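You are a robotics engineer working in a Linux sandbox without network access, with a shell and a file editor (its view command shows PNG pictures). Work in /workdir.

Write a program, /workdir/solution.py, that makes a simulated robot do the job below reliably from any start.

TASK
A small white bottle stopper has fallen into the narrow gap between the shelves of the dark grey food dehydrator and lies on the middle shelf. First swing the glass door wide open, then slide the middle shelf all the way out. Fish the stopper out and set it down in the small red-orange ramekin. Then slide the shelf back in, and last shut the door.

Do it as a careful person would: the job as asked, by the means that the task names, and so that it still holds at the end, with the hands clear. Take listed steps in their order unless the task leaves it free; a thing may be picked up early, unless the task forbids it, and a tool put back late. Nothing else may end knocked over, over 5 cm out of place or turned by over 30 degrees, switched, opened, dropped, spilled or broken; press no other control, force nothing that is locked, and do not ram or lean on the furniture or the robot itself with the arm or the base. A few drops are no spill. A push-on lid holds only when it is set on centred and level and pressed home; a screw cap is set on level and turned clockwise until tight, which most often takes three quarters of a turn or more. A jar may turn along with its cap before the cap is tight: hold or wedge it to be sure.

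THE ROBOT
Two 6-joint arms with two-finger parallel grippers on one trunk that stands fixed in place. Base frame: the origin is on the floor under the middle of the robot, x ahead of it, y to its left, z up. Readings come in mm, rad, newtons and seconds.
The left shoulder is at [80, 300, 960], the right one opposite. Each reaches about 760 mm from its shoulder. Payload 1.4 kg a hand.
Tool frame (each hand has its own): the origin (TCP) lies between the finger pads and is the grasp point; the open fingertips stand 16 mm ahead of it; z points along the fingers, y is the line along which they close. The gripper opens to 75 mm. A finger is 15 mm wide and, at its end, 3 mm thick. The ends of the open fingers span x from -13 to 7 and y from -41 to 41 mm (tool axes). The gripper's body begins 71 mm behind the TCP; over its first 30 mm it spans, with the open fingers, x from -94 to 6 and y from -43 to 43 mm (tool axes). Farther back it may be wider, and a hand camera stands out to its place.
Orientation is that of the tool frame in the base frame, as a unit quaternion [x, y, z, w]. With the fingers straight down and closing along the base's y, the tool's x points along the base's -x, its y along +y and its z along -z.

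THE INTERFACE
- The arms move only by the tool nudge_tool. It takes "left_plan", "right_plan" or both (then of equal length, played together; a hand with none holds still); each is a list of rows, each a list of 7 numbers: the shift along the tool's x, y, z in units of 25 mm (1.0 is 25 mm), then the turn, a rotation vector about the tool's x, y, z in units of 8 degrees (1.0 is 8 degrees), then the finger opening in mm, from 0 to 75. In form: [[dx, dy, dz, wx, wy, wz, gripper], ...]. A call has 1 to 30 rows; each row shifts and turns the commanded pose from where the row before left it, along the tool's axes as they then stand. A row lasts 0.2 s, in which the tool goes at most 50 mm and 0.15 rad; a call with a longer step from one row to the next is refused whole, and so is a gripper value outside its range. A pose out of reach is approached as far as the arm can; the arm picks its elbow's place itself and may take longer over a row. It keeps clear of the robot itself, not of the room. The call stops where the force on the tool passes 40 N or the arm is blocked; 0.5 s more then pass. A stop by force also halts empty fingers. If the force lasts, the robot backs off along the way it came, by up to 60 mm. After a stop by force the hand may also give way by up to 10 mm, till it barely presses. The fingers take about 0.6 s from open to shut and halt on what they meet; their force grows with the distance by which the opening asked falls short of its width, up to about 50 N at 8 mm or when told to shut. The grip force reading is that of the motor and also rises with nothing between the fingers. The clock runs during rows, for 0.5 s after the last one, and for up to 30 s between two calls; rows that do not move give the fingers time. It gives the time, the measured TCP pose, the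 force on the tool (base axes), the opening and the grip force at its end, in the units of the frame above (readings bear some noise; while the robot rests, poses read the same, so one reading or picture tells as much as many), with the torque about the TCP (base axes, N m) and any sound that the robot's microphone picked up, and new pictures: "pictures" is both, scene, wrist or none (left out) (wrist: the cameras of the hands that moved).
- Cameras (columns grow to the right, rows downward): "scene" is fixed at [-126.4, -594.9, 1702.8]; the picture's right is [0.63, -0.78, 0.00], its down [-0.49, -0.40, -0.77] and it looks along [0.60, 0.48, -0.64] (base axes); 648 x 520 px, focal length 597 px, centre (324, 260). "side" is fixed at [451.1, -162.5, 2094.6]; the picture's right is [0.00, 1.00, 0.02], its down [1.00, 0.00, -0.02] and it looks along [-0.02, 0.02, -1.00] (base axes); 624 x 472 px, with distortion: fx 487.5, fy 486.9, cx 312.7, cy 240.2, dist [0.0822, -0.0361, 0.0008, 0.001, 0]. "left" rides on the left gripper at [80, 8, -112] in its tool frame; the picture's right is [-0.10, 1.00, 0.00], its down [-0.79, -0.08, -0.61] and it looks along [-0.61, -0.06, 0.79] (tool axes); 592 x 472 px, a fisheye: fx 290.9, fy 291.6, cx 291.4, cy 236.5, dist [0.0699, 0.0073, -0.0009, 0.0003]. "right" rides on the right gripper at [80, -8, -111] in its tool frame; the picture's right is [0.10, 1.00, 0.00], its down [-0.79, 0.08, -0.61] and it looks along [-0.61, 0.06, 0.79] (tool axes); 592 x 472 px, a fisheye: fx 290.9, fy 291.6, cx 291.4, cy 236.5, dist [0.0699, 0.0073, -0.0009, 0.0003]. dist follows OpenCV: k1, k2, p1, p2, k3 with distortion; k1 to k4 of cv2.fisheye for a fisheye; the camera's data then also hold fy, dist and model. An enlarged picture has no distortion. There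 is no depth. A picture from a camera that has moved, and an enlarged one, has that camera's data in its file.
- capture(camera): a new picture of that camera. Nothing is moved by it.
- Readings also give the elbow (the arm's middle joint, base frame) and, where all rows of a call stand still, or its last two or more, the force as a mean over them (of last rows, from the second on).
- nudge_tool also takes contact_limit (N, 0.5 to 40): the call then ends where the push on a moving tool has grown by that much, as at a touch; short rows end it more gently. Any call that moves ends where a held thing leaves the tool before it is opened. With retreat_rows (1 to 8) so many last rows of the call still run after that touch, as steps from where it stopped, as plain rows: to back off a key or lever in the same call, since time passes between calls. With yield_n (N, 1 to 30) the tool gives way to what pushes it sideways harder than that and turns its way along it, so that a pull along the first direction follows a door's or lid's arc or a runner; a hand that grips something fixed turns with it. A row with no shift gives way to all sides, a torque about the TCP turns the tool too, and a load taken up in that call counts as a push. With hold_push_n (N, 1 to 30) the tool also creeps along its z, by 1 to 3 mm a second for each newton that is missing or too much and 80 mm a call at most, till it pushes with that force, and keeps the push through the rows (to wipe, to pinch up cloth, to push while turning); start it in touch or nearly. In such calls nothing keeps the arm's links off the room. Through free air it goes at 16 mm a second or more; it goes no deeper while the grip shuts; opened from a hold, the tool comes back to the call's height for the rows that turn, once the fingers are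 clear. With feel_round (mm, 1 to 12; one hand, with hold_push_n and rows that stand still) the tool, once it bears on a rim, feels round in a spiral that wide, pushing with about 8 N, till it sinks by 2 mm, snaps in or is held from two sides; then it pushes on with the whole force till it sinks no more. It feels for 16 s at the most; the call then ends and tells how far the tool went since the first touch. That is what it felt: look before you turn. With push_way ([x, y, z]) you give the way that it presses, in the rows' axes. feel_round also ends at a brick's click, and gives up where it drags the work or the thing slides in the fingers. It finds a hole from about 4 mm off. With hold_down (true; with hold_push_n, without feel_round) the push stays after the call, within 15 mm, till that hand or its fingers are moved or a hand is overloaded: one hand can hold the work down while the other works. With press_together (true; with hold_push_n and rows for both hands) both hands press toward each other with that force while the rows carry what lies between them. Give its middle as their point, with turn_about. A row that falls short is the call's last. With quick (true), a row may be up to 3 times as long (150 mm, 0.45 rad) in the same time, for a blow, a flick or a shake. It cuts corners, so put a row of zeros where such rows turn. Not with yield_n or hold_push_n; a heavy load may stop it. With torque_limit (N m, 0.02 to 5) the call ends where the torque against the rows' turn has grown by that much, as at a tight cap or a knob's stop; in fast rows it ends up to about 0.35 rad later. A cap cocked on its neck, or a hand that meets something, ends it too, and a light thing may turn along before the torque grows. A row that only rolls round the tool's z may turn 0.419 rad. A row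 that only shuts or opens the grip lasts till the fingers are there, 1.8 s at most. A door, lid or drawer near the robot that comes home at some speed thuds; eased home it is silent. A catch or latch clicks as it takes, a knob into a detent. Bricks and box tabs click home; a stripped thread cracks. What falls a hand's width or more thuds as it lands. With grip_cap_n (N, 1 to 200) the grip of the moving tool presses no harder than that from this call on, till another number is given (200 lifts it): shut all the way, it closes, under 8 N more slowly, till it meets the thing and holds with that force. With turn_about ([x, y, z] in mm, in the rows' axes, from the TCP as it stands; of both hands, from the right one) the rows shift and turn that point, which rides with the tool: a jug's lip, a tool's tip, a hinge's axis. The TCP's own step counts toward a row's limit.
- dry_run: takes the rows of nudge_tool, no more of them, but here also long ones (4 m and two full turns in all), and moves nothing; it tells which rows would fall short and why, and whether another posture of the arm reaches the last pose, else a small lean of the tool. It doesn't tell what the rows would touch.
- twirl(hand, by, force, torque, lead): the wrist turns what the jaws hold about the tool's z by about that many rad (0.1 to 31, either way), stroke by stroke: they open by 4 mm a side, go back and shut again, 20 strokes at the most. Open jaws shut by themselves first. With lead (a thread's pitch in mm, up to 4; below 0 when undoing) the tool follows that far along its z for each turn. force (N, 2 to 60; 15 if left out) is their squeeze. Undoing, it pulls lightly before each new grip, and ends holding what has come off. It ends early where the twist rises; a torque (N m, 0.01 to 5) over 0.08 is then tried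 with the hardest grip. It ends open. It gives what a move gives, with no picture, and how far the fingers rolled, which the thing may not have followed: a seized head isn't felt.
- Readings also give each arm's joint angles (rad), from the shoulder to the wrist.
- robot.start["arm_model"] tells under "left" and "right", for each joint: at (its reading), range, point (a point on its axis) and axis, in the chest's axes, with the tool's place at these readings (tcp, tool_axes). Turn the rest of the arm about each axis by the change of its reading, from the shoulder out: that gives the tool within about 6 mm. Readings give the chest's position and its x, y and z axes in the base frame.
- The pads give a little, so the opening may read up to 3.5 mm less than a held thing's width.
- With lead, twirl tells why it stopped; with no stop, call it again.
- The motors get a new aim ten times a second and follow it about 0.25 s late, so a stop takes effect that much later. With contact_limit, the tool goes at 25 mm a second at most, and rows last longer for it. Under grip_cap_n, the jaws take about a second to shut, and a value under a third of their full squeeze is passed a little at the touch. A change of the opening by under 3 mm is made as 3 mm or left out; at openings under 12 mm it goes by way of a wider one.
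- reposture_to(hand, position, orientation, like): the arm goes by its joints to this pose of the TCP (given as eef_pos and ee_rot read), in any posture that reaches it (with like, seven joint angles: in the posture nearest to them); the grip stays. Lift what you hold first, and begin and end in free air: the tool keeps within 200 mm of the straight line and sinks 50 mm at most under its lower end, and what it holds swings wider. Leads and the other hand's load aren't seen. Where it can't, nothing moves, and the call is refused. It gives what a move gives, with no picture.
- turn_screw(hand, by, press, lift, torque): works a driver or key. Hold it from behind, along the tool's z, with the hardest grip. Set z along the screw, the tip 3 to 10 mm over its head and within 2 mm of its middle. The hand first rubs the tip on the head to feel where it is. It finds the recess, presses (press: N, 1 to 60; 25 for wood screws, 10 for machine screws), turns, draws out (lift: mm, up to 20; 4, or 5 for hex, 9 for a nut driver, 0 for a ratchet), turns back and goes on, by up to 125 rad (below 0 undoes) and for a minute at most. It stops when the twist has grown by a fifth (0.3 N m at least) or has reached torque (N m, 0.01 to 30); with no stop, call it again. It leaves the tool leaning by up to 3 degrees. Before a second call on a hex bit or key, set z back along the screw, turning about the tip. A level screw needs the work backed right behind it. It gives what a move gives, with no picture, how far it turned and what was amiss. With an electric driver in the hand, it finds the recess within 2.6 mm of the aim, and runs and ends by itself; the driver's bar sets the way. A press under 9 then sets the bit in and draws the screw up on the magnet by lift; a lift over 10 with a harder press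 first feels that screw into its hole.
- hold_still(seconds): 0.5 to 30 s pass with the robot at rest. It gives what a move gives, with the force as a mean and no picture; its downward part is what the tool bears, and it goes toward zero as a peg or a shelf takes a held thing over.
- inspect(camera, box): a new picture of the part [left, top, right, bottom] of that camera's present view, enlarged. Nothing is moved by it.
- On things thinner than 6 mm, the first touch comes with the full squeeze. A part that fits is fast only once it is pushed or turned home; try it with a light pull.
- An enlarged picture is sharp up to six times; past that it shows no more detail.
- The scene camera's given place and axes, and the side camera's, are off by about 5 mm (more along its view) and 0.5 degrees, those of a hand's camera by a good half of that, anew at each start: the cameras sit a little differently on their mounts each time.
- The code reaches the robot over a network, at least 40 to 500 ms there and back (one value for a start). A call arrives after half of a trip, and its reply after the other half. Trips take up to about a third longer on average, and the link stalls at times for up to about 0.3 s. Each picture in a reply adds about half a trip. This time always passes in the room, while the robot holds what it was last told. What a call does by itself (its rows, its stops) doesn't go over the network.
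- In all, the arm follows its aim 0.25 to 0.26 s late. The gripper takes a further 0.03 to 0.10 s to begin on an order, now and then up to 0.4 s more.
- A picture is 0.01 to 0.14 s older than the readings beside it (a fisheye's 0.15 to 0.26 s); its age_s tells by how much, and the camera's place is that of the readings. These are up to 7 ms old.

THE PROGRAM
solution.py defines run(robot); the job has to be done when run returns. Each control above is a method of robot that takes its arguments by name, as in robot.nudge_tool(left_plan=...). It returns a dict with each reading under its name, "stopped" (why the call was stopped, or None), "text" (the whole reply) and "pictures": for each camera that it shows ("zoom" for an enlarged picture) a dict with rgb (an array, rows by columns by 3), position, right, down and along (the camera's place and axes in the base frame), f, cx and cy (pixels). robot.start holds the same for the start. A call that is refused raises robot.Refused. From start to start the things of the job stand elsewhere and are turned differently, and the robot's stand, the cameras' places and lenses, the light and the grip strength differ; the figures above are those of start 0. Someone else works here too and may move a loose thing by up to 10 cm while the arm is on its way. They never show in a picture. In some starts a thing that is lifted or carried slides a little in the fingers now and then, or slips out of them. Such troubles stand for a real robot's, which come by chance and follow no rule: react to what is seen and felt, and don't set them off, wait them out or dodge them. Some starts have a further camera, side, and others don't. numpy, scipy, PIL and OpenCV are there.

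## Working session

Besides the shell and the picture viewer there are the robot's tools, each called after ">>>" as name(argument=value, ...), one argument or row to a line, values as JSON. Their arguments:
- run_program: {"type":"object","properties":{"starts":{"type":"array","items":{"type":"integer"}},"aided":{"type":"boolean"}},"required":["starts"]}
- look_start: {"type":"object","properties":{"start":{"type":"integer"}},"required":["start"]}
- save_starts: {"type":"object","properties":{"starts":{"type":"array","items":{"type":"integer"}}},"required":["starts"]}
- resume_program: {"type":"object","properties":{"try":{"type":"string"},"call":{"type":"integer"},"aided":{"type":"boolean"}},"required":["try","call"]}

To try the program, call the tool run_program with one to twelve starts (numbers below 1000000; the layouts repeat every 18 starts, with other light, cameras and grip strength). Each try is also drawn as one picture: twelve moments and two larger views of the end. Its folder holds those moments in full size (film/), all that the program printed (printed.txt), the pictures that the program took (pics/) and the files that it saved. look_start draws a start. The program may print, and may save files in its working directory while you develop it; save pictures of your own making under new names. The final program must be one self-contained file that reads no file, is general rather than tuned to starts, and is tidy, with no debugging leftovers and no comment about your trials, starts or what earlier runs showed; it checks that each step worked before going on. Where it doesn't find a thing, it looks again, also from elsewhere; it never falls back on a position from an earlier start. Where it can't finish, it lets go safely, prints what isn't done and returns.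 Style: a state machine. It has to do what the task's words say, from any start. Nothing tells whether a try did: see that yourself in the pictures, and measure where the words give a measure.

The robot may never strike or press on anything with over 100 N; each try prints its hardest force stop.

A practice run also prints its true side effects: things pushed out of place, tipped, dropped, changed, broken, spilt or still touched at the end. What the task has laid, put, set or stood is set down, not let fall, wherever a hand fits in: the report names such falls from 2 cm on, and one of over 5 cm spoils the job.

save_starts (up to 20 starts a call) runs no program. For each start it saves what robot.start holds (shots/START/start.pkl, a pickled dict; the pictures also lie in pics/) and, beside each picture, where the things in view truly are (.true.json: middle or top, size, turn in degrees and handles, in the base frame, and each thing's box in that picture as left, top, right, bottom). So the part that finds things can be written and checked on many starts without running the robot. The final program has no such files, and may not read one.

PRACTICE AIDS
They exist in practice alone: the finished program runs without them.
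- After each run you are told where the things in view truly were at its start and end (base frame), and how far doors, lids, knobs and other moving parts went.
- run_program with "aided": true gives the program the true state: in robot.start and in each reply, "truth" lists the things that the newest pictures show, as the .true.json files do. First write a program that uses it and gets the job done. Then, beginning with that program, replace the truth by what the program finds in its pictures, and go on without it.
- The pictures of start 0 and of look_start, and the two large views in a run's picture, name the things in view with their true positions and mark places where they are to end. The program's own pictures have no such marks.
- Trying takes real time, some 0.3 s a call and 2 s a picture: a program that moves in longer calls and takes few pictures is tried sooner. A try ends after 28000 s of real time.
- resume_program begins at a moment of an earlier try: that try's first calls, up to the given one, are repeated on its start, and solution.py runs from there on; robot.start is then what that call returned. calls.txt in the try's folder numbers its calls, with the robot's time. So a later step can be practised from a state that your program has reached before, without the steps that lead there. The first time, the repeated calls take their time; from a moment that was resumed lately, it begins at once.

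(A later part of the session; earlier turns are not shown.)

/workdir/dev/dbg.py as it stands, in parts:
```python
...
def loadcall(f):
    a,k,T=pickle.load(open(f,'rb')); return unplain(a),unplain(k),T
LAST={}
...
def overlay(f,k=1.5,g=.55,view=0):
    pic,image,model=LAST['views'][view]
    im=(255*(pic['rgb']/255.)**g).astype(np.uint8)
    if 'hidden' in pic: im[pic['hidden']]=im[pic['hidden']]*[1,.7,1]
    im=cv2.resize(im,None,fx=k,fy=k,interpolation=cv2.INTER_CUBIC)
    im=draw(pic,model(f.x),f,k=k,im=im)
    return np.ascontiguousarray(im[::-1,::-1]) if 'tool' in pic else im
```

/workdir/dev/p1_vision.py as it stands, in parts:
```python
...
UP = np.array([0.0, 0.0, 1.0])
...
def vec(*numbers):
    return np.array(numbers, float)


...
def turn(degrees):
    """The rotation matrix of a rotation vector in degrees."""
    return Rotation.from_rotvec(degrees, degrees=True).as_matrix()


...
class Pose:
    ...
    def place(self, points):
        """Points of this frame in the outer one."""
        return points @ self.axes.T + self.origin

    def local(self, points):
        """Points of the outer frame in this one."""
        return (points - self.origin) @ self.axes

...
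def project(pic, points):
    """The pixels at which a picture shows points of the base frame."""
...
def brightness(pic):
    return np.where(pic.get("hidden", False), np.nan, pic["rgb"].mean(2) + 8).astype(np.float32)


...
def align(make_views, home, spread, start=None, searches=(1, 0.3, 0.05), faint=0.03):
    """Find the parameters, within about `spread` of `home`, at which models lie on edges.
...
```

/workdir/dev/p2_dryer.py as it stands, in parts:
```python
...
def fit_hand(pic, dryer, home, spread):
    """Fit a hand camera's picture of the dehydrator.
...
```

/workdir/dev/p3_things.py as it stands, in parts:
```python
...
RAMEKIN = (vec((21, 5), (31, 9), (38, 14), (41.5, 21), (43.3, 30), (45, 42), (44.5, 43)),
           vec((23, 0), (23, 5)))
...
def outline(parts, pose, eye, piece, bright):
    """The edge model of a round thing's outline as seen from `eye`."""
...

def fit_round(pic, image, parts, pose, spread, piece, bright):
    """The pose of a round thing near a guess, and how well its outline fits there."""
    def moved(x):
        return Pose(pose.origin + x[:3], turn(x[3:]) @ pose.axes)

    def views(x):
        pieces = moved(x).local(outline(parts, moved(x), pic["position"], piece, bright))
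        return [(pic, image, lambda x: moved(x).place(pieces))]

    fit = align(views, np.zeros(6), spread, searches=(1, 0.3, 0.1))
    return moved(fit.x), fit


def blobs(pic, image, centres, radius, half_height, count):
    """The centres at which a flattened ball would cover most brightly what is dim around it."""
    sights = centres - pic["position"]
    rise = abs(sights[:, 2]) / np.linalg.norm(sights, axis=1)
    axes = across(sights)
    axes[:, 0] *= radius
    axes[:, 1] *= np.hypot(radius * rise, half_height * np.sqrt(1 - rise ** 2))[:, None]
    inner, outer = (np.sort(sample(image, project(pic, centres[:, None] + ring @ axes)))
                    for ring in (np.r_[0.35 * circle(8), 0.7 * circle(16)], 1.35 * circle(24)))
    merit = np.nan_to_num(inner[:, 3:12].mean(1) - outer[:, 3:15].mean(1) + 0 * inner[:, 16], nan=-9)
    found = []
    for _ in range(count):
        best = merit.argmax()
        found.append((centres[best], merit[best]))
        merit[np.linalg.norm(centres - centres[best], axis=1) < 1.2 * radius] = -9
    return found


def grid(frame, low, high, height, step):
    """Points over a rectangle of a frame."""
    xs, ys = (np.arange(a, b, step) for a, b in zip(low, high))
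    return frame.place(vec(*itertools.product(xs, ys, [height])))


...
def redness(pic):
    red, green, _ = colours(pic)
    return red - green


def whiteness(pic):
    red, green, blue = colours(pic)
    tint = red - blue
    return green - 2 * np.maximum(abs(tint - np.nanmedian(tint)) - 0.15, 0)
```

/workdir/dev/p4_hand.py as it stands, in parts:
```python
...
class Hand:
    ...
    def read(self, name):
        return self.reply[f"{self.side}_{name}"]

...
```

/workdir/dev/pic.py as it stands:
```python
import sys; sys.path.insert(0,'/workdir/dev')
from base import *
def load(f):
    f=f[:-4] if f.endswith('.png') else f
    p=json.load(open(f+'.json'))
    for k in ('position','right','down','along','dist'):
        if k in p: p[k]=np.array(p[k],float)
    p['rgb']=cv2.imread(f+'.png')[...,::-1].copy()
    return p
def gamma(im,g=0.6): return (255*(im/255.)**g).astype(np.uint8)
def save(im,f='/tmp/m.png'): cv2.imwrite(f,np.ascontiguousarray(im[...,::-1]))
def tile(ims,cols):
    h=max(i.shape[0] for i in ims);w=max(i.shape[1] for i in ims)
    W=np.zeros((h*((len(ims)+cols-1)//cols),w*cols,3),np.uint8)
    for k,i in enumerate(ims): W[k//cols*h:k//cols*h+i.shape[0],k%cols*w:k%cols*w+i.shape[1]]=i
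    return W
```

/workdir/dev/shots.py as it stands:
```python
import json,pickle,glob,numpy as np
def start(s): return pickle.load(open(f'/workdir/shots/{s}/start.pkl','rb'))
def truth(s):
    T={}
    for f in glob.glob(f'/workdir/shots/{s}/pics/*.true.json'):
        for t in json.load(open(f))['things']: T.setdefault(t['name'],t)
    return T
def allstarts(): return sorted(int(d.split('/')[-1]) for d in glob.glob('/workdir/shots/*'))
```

```bash
cd /workdir; cat > /tmp/r2.py <<'E'
exec(open('/workdir/dev/dbg.py').read())
W=Pose(vec(0,0,914),np.eye(3))
ims=[]
for run in ('012_start4','012_start16','012_start17'):
    T=loadcall(sorted(glob.glob(f'runs/{run}/*fit_hand.pkl'))[-1])[2]; k=np.array(T['ramekin']['centre'],float)
    for f in sorted(glob.glob(f'runs/{run}/pics/*right.png'))[-5:]:
        p=load(f); p['tool']=1
        C=grid(W,k[:2]-150,k[:2]+150,24,6)
        t=time.time()
        img=redness(p); b=blobs(p,img,C,44,20,3)
        q=Pose(b[0][0]-24*UP,np.eye(3))
        pose,fit=fit_round(p,np.float32(1)+img,RAMEKIN,q,(20,20,8,2,2,.01),8,True)
        print(f[5:],b[0][0]-k,[round(float(m),2) for _,m in b],pose.origin-k+[0,0,21],fit.x[3:5],round(fit.quality,2),fit.sigma,round(time.time()-t,2))
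        ims.append(overlay(fit,1)[150:,120:470])
save(tile(ims,5))
E
python3 /tmp/r2.py
```

```text
012_start4/pics/085_right.png [-6.  6.  3.] [0.66, 0.17, 0.17] [  9.5   2.1 -13.7] [1.6 0.8] 0.73 [3.2 0.8 1.3 0.9 1.1 0. ] 0.17
012_start4/pics/088_right.png [-6. 12.  3.] [0.68, 0.48, 0.27] [ 10.7   2.8 -10.7] [ 1.8 -1.1] 0.68 [2.4 0.6 0.8 0.7 1.  0. ] 0.1
012_start4/pics/092_right.png [18.  6.  3.] [0.66, 0.56, 0.5] [13.1  3.1 -9.6] [ 1.7 -1.9] 0.73 [1.1 0.4 0.3 0.5 0.5 0. ] 0.14
012_start4/pics/095_right.png [0. 6. 3.] [0.68, 0.63, 0.6] [ 7.4  3.2 -9.1] [2.2 3.5] 0.66 [0.7 0.3 0.4 0.4 0.7 0. ] 0.11
012_start4/pics/099_right.png [18. -6.  3.] [0.68, 0.63, 0.59] [10.7 -1.5 -4.3] [2.6 1.5] 0.61 [0.7 0.5 0.5 0.5 0.8 0. ] 0.13
012_start16/pics/086_right.png [6. 0. 3.] [0.57, 0.24, 0.24] [16.1 -3.  -9.6] [-2.3  0.9] 0.72 [3.4 0.7 1.3 0.8 1.1 0. ] 0.09
012_start16/pics/089_right.png [ 6. -6.  3.] [0.61, 0.56, 0.41] [14.3 -6.6 -6.1] [-2.  -0.4] 0.69 [2.3 0.5 0.6 0.6 0.8 0. ] 0.11
012_start16/pics/093_right.png [-6.  0.  3.] [0.66, 0.56, 0.5] [ 3.1 -7.6 -7.1] [-1.9  4.7] 0.68 [0.6 0.4 0.5 0.5 0.9 0. ] 0.11
012_start16/pics/096_right.png [12.  0.  3.] [0.63, 0.48, 0.43] [ 2.3 -7.7 -4.1] [-2.2  4.6] 0.71 [0.5 0.3 0.4 0.4 0.8 0. ] 0.19
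012_start16/pics/100_right.png [6. 0. 3.] [0.64, 0.62, 0.6] [  8.2 -10.8  -7.4] [-1.3  4.3] 0.71 [0.6 0.4 0.4 0.4 0.7 0. ] 0.15
012_start17/pics/089_right.png [ 36. -12.   3.] [0.61, 0.47, 0.43] [22.9 -7.8 12.2] [-1.8 -2. ] 0.73 [3.1 1.2 1.  0.9 1.1 0. ] 0.07
012_start17/pics/092_right.png [ 54. -18.   3.] [0.48, 0.37, 0.31] [ 41.8 -21.1  14. ] [-1.  -0.9] 0.69 [2.8 1.2 0.5 0.6 0.8 0. ] 0.09
012_start17/pics/096_right.png [ 48. -12.   3.] [0.38, 0.22, 0.18] [ 30.6 -14.3  19.4] [-0.2 -1.4] 0.6 [1.  0.6 0.4 0.6 0.9 0. ] 0.12
012_start17/pics/104_right.png [30.  0.  3.] [0.4, 0.32, 0.3] [ 32.3 -12.4  19. ] [-0.2 -0.6] 0.55 [1.  0.7 0.5 0.5 1.  0. ] 0.15
012_start17/pics/107_right.png [ 48. -36.   3.] [0.34, 0.21, 0.17] [ 22.6 -19.5  19.4] [-0.5 -1.4] 0.55 [1.  1.  0.4 0.7 0.8 0. ] 0.11
```

View /tmp/m.png

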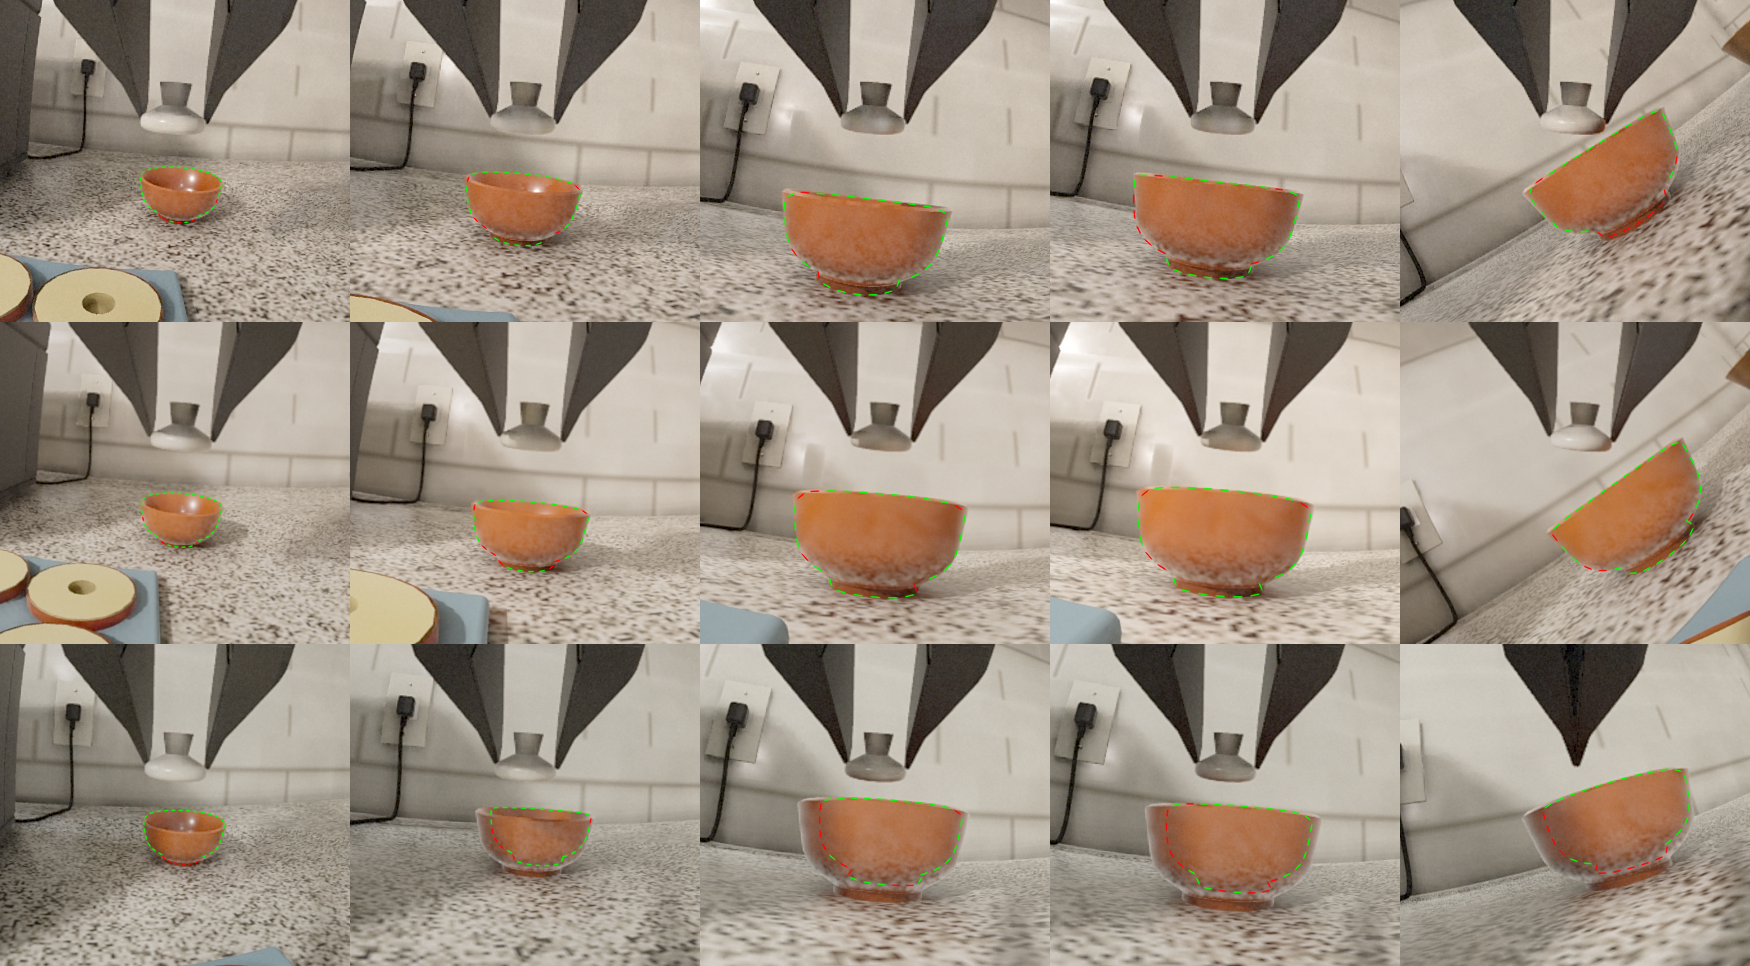

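```bash
cd /workdir; python3 - <<'E'
s=open('dev/p3_things.py').read()
a=s.index('def fit_round'); b=s.index('def blobs')
s=s[:a]+'''def fit_round(pic, images, parts, pose, spread, piece):
    """The pose of a round thing near a guess, and how well its outline fits there."""
    def moved(x):
        return Pose(pose.origin + x[:3], turn(x[3:]) @ pose.axes)

    def views(x):
        for image, bright in images:
            pieces = moved(x).local(outline(parts, moved(x), pic["position"], piece, bright))
            yield pic, image, lambda x, pieces=pieces: moved(x).place(pieces)

    fit = align(lambda x: list(views(x)), np.zeros(6), spread, searches=(1, 0.3, 0.1))
    return moved(fit.x), fit


'''+s[b:]
open('dev/p3_things.py','w').write(s)
E
cat > /tmp/r2.py <<'E'
exec(open('/workdir/dev/dbg.py').read())
W=Pose(vec(0,0,914),np.eye(3))
ims=[]
for run in ('012_start4','012_start16','012_start17'):
    T=loadcall(sorted(glob.glob(f'runs/{run}/*fit_hand.pkl'))[-1])[2]; k=np.array(T['ramekin']['centre'],float)
    for f in sorted(glob.glob(f'runs/{run}/pics/*right.png'))[-5:]:
        p=load(f); p['tool']=1
        C=grid(W,k[:2]-150,k[:2]+150,24,6)
        t=time.time()
        img=redness(p); b=blobs(p,img,C,44,20,3)
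        res=[]
        for back in (1,.92,.84):
            c=p['position']+(b[0][0]-p['position'])*back
            q=Pose(c-24*UP,np.eye(3))
            res.append(fit_round(p,[(np.float32(p['rgb'][...,2])+8,False),(np.float32(1)+img,True)],RAMEKIN,q,(12,12,6,2,2,.01),6)+(LAST['views'],))
        pose,fit,LAST['views']=max(res,key=lambda r:r[1].quality)
        print(f[5:],[(round(r[0].origin[0]-k[0]),round(float(r[1].quality),2)) for r in res],pose.origin-k+[0,0,21],fit.x[3:5],round(fit.quality,2),fit.sigma,round(time.time()-t,2))
        ims.append(overlay(fit,1.5)[330:620,280:620])
save(tile(ims,5))
E
python3 /tmp/r2.py
```

```text
012_start4/pics/085_right.png [(13, 0.74), (12, 0.75), (12, 0.74)] [ 12.    1.5 -14.1] [1.7 1.7] 0.75 [2.  0.5 0.8 0.5 0.7 0. ] 0.42
012_start4/pics/088_right.png [(9, 0.65), (7, 0.65), (7, 0.65)] [ 7.1  3.3 -9.8] [ 1.7 -0.2] 0.65 [1.4 0.4 0.4 0.4 0.6 0. ] 0.46
012_start4/pics/092_right.png [(14, 0.67), (14, 0.67), (9, 0.65)] [13.6  3.  -9.7] [ 1.6 -2.3] 0.67 [0.7 0.2 0.2 0.3 0.4 0. ] 0.57
012_start4/pics/095_right.png [(9, 0.64), (9, 0.63), (9, 0.64)] [ 8.5  2.1 -9.7] [1.9 4.4] 0.64 [0.4 0.2 0.3 0.3 0.5 0. ] 0.59
012_start4/pics/099_right.png [(8, 0.63), (10, 0.63), (8, 0.64)] [ 8.2 -1.2 -6.3] [3.7 4.1] 0.64 [0.5 0.3 0.3 0.4 0.5 0. ] 0.52
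012_start16/pics/086_right.png [(19, 0.74), (14, 0.71), (11, 0.69)] [ 18.9  -3.8 -10.1] [-2.4  1.6] 0.74 [2.1 0.5 0.8 0.6 0.8 0. ] 0.37
012_start16/pics/089_right.png [(14, 0.72), (13, 0.71), (13, 0.71)] [13.6 -7.1 -5.9] [-2.5 -0.2] 0.72 [1.4 0.3 0.4 0.4 0.5 0. ] 0.43
012_start16/pics/093_right.png [(3, 0.68), (3, 0.68), (3, 0.67)] [ 3.1 -8.4 -7.3] [-2.5  5.1] 0.68 [0.4 0.2 0.2 0.2 0.5 0. ] 0.7
012_start16/pics/096_right.png [(2, 0.68), (2, 0.69), (2, 0.69)] [ 2.2 -8.2 -4.2] [-2.6  4.9] 0.69 [0.3 0.2 0.2 0.2 0.5 0. ] 0.66
012_start16/pics/100_right.png [(8, 0.69), (7, 0.69), (7, 0.69)] [  7.4 -10.9  -7.3] [-1.3  4.2] 0.69 [0.4 0.3 0.3 0.3 0.5 0. ] 0.74
012_start17/pics/089_right.png [(24, 0.75), (23, 0.74), (23, 0.73)] [24.4 -8.4 11.9] [-2.  -1.9] 0.75 [2.1 0.8 0.7 0.5 0.7 0. ] 0.42
012_start17/pics/092_right.png [(37, 0.62), (31, 0.64), (11, 0.66)] [11.2 -7.7 13.8] [-2. -3.] 0.66 [1.6 0.5 0.3 0.4 0.5 0. ] 0.48
012_start17/pics/096_right.png [(32, 0.57), (19, 0.54), (7, 0.6)] [ 7.4 -2.1 12.9] [-1.1  1.7] 0.6 [0.4 0.2 0.3 0.3 0.5 0. ] 0.49
012_start17/pics/104_right.png [(20, 0.54), (15, 0.57), (9, 0.62)] [ 9.2 -1.5 12.1] [-0.1  3.8] 0.62 [0.4 0.2 0.3 0.3 0.5 0. ] 0.61
012_start17/pics/107_right.png [(26, 0.55), (17, 0.58), (7, 0.57)] [ 17.5 -14.4  18.8] [-2.  -1.9] 0.58 [0.4 0.3 0.2 0.4 0.5 0. ] 0.49
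```

View /tmp/m.png

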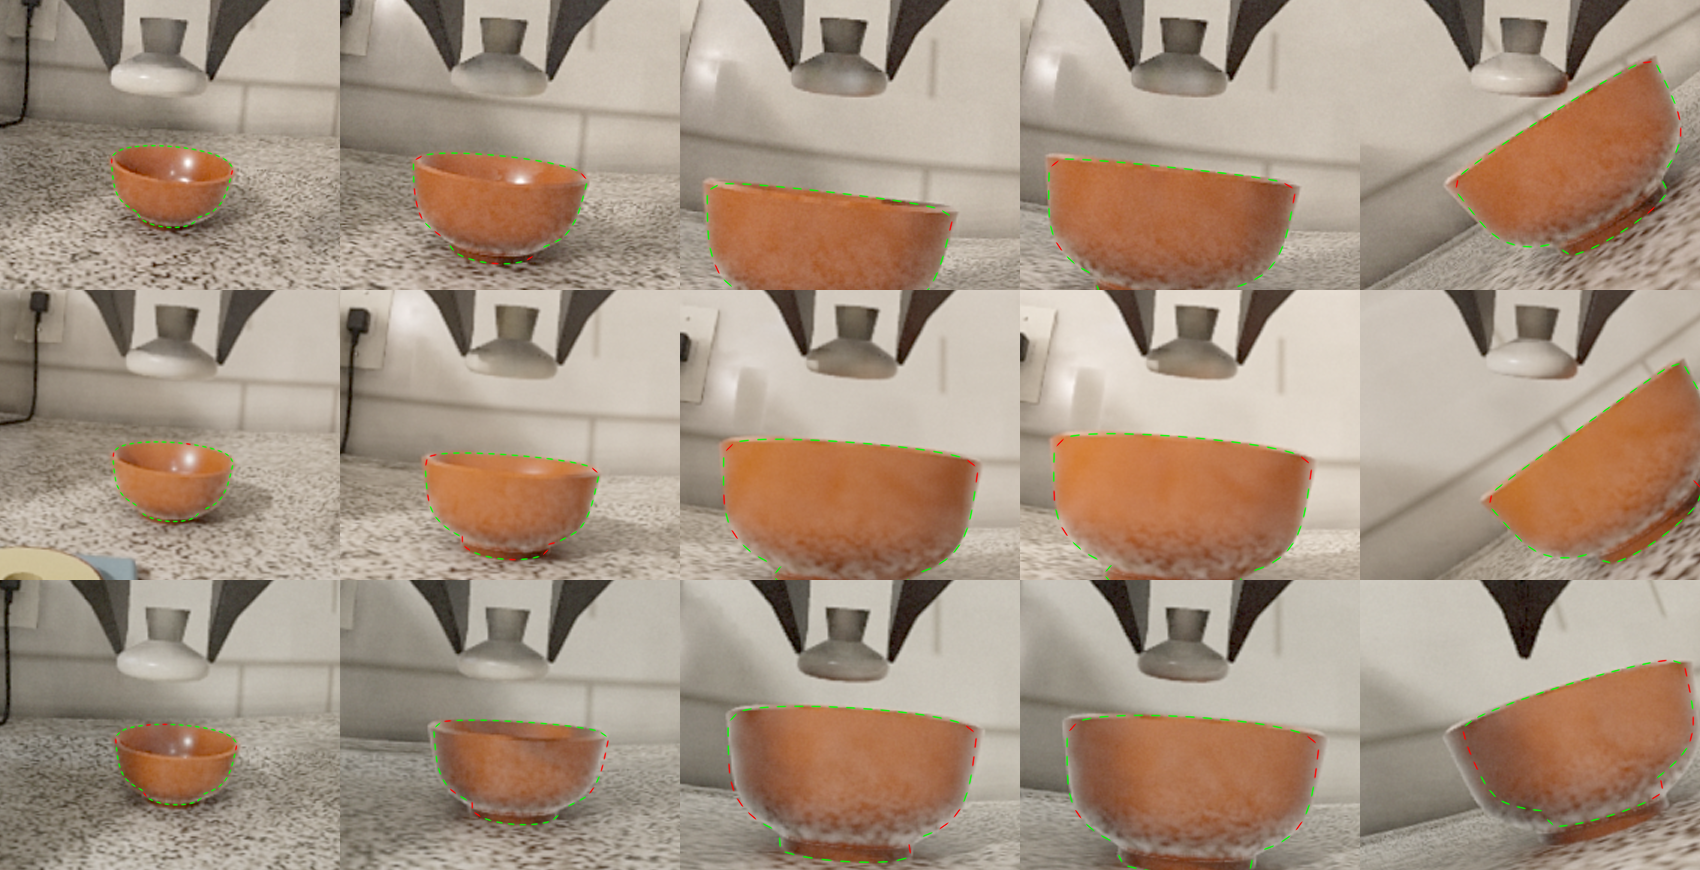

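```bash
cd /workdir; cat > /tmp/s1.py <<'E'
exec(open('/workdir/dev/dbg.py').read())
ims=[]
for run in ('011_start0','012_start4','012_start16','012_start17'):
    for fn in sorted(glob.glob(f'runs/{run}/*fit_hand.pkl'))[-3:]:
        a,k,T=loadcall(fn); p,D=a[:2]
        home=list(a[2]); sp=list(a[3]); home[6]=110; sp[6]=.1
        f=fit_hand(p,D,home,sp); R=turn(f.x[3:6]); tcp=p['tool'].origin
        p=dict(p,position=tcp+f.x[:3]+R@(p['position']-tcp),**{q:R@p[q] for q in('right','down','along')})
        s=np.array(T['bottle stopper']['centre'],float)
        # truth in the frame of D
        t=time.time()
        C=grid(D,(-160,-275),(30,-20),112+5,3)
        b=blobs(p,whiteness(p),C,15.5,5.5,4)
        res=[fit_round(p,[(brightness(p),False)],STOPPER,Pose(c-5*UP,np.eye(3)),(6,6,2,1,1,.01),4)+(LAST['views'],) for c,m in b]
        pose,fit,LAST['views']=res[0]
        print(fn[5:],[(D.local(c)[:2].round().tolist(),round(float(m),2),round(float(r[1].quality),2)) for (c,m),r in zip(b,res)],D.local(pose.origin),fit.sigma[:3],round(time.time()-t,2))
        im=overlay(fit,3); u,v=project(p,pose.origin+12*UP); u,v=int((591-u)*3),int((471-v)*3)
        ims.append(im[v-130:v+130,u-140:u+140])
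save(tile(ims,6))
E
python3 /tmp/s1.py
```

```text
011_start0/044_fit_hand.pkl [([-118.0, -149.0], 1.56, 0.94), ([-73.0, -113.0], 1.55, 0.45), ([-103.0, -137.0], 1.03, 0.92), ([-142.0, -149.0], 0.88, 0.5)] [-120.7 -150.2  114.5] [1.9 1.6 0.9] 0.24
011_start0/047_fit_hand.pkl [([14.0, -35.0], 1.62, 0.37), ([29.0, -23.0], 1.59, 0.46), ([-115.0, -146.0], 1.29, 0.79), ([-100.0, -131.0], 1.19, 0.65)] [ 15.1 -38.5 112.9] [5.2 4.3 0.8] 0.22
011_start0/051_fit_hand.pkl [([2.0, -26.0], 1.05, 0.51), ([-13.0, -38.0], 0.94, 0.53), ([-91.0, -143.0], 0.87, 0.46), ([-76.0, -131.0], 0.76, 0.44)] [  6.2 -28.1 116.6] [4.9 4.1 0.4] 0.26
012_start4/044_fit_hand.pkl [([-73.0, -113.0], 1.62, 0.5), ([-115.0, -149.0], 1.47, 0.86), ([-100.0, -137.0], 1.02, 0.84), ([-142.0, -149.0], 0.9, 0.43)] [ -78.4 -116.3  110.4] [3.2 2.6 1.3] 0.23
012_start4/047_fit_hand.pkl [([8.0, -41.0], 1.67, 0.6), ([-7.0, -53.0], 1.4, 0.44), ([23.0, -29.0], 1.38, 0.52), ([-118.0, -146.0], 1.33, 0.79)] [ 12.2 -37.9 118. ] [5.2 4.  0.7] 0.24
012_start4/056_fit_hand.pkl [([-100.0, -146.0], 0.84, 0.59), ([-85.0, -134.0], 0.78, 0.56), ([20.0, -47.0], 0.76, 0.5), ([-160.0, -83.0], 0.73, 0.44)] [-120.1 -142.9  113.9] [1.5 1.2 0.2] 0.24
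012_start16/045_fit_hand.pkl [([-67.0, -113.0], 1.77, 0.54), ([-118.0, -146.0], 1.7, 0.94), ([-100.0, -137.0], 1.25, 0.93), ([-82.0, -125.0], 1.05, 0.43)] [ -73.6 -109.2  112.3] [3.5 2.5 1.2] 0.2
012_start16/048_fit_hand.pkl [([29.0, -29.0], 1.26, 0.41), ([-112.0, -143.0], 1.23, 0.74), ([-97.0, -131.0], 1.15, 0.62), ([-37.0, -23.0], 1.03, 0.41)] [ 21.9 -25.2 112.7] [5.6 4.4 0.8] 0.2
012_start16/057_fit_hand.pkl [([-79.0, -143.0], 0.57, 0.52), ([-100.0, -152.0], 0.51, 0.54), ([-64.0, -128.0], 0.47, 0.47), ([-22.0, -101.0], 0.42, 0.48)] [ -78.2 -146.1  110. ] [4.7 2.2 0.5] 0.19
012_start17/046_fit_hand.pkl [([-115.0, -146.0], 1.74, 0.94), ([-67.0, -113.0], 1.69, 0.44), ([-97.0, -137.0], 1.25, 0.91), ([-82.0, -125.0], 1.06, 0.45)] [-118.5 -149.3  114.1] [2.1 1.5 0.9] 0.17
012_start17/049_fit_hand.pkl [([29.0, -35.0], 1.39, 0.63), ([-115.0, -146.0], 1.36, 0.83), ([14.0, -47.0], 1.21, 0.6), ([-100.0, -134.0], 1.14, 0.81)] [ 31.7 -28.1 116.7] [5.4 4.3 0.7] 0.21
012_start17/058_fit_hand.pkl [([-97.0, -146.0], 0.96, 0.66), ([-61.0, -71.0], 0.88, 0.45), ([-10.0, -62.0], 0.83, 0.54), ([-7.0, -224.0], 0.76, 0.49)] [-116.6 -145.8  113.7] [1.5 1.1 0.2] 0.23
```

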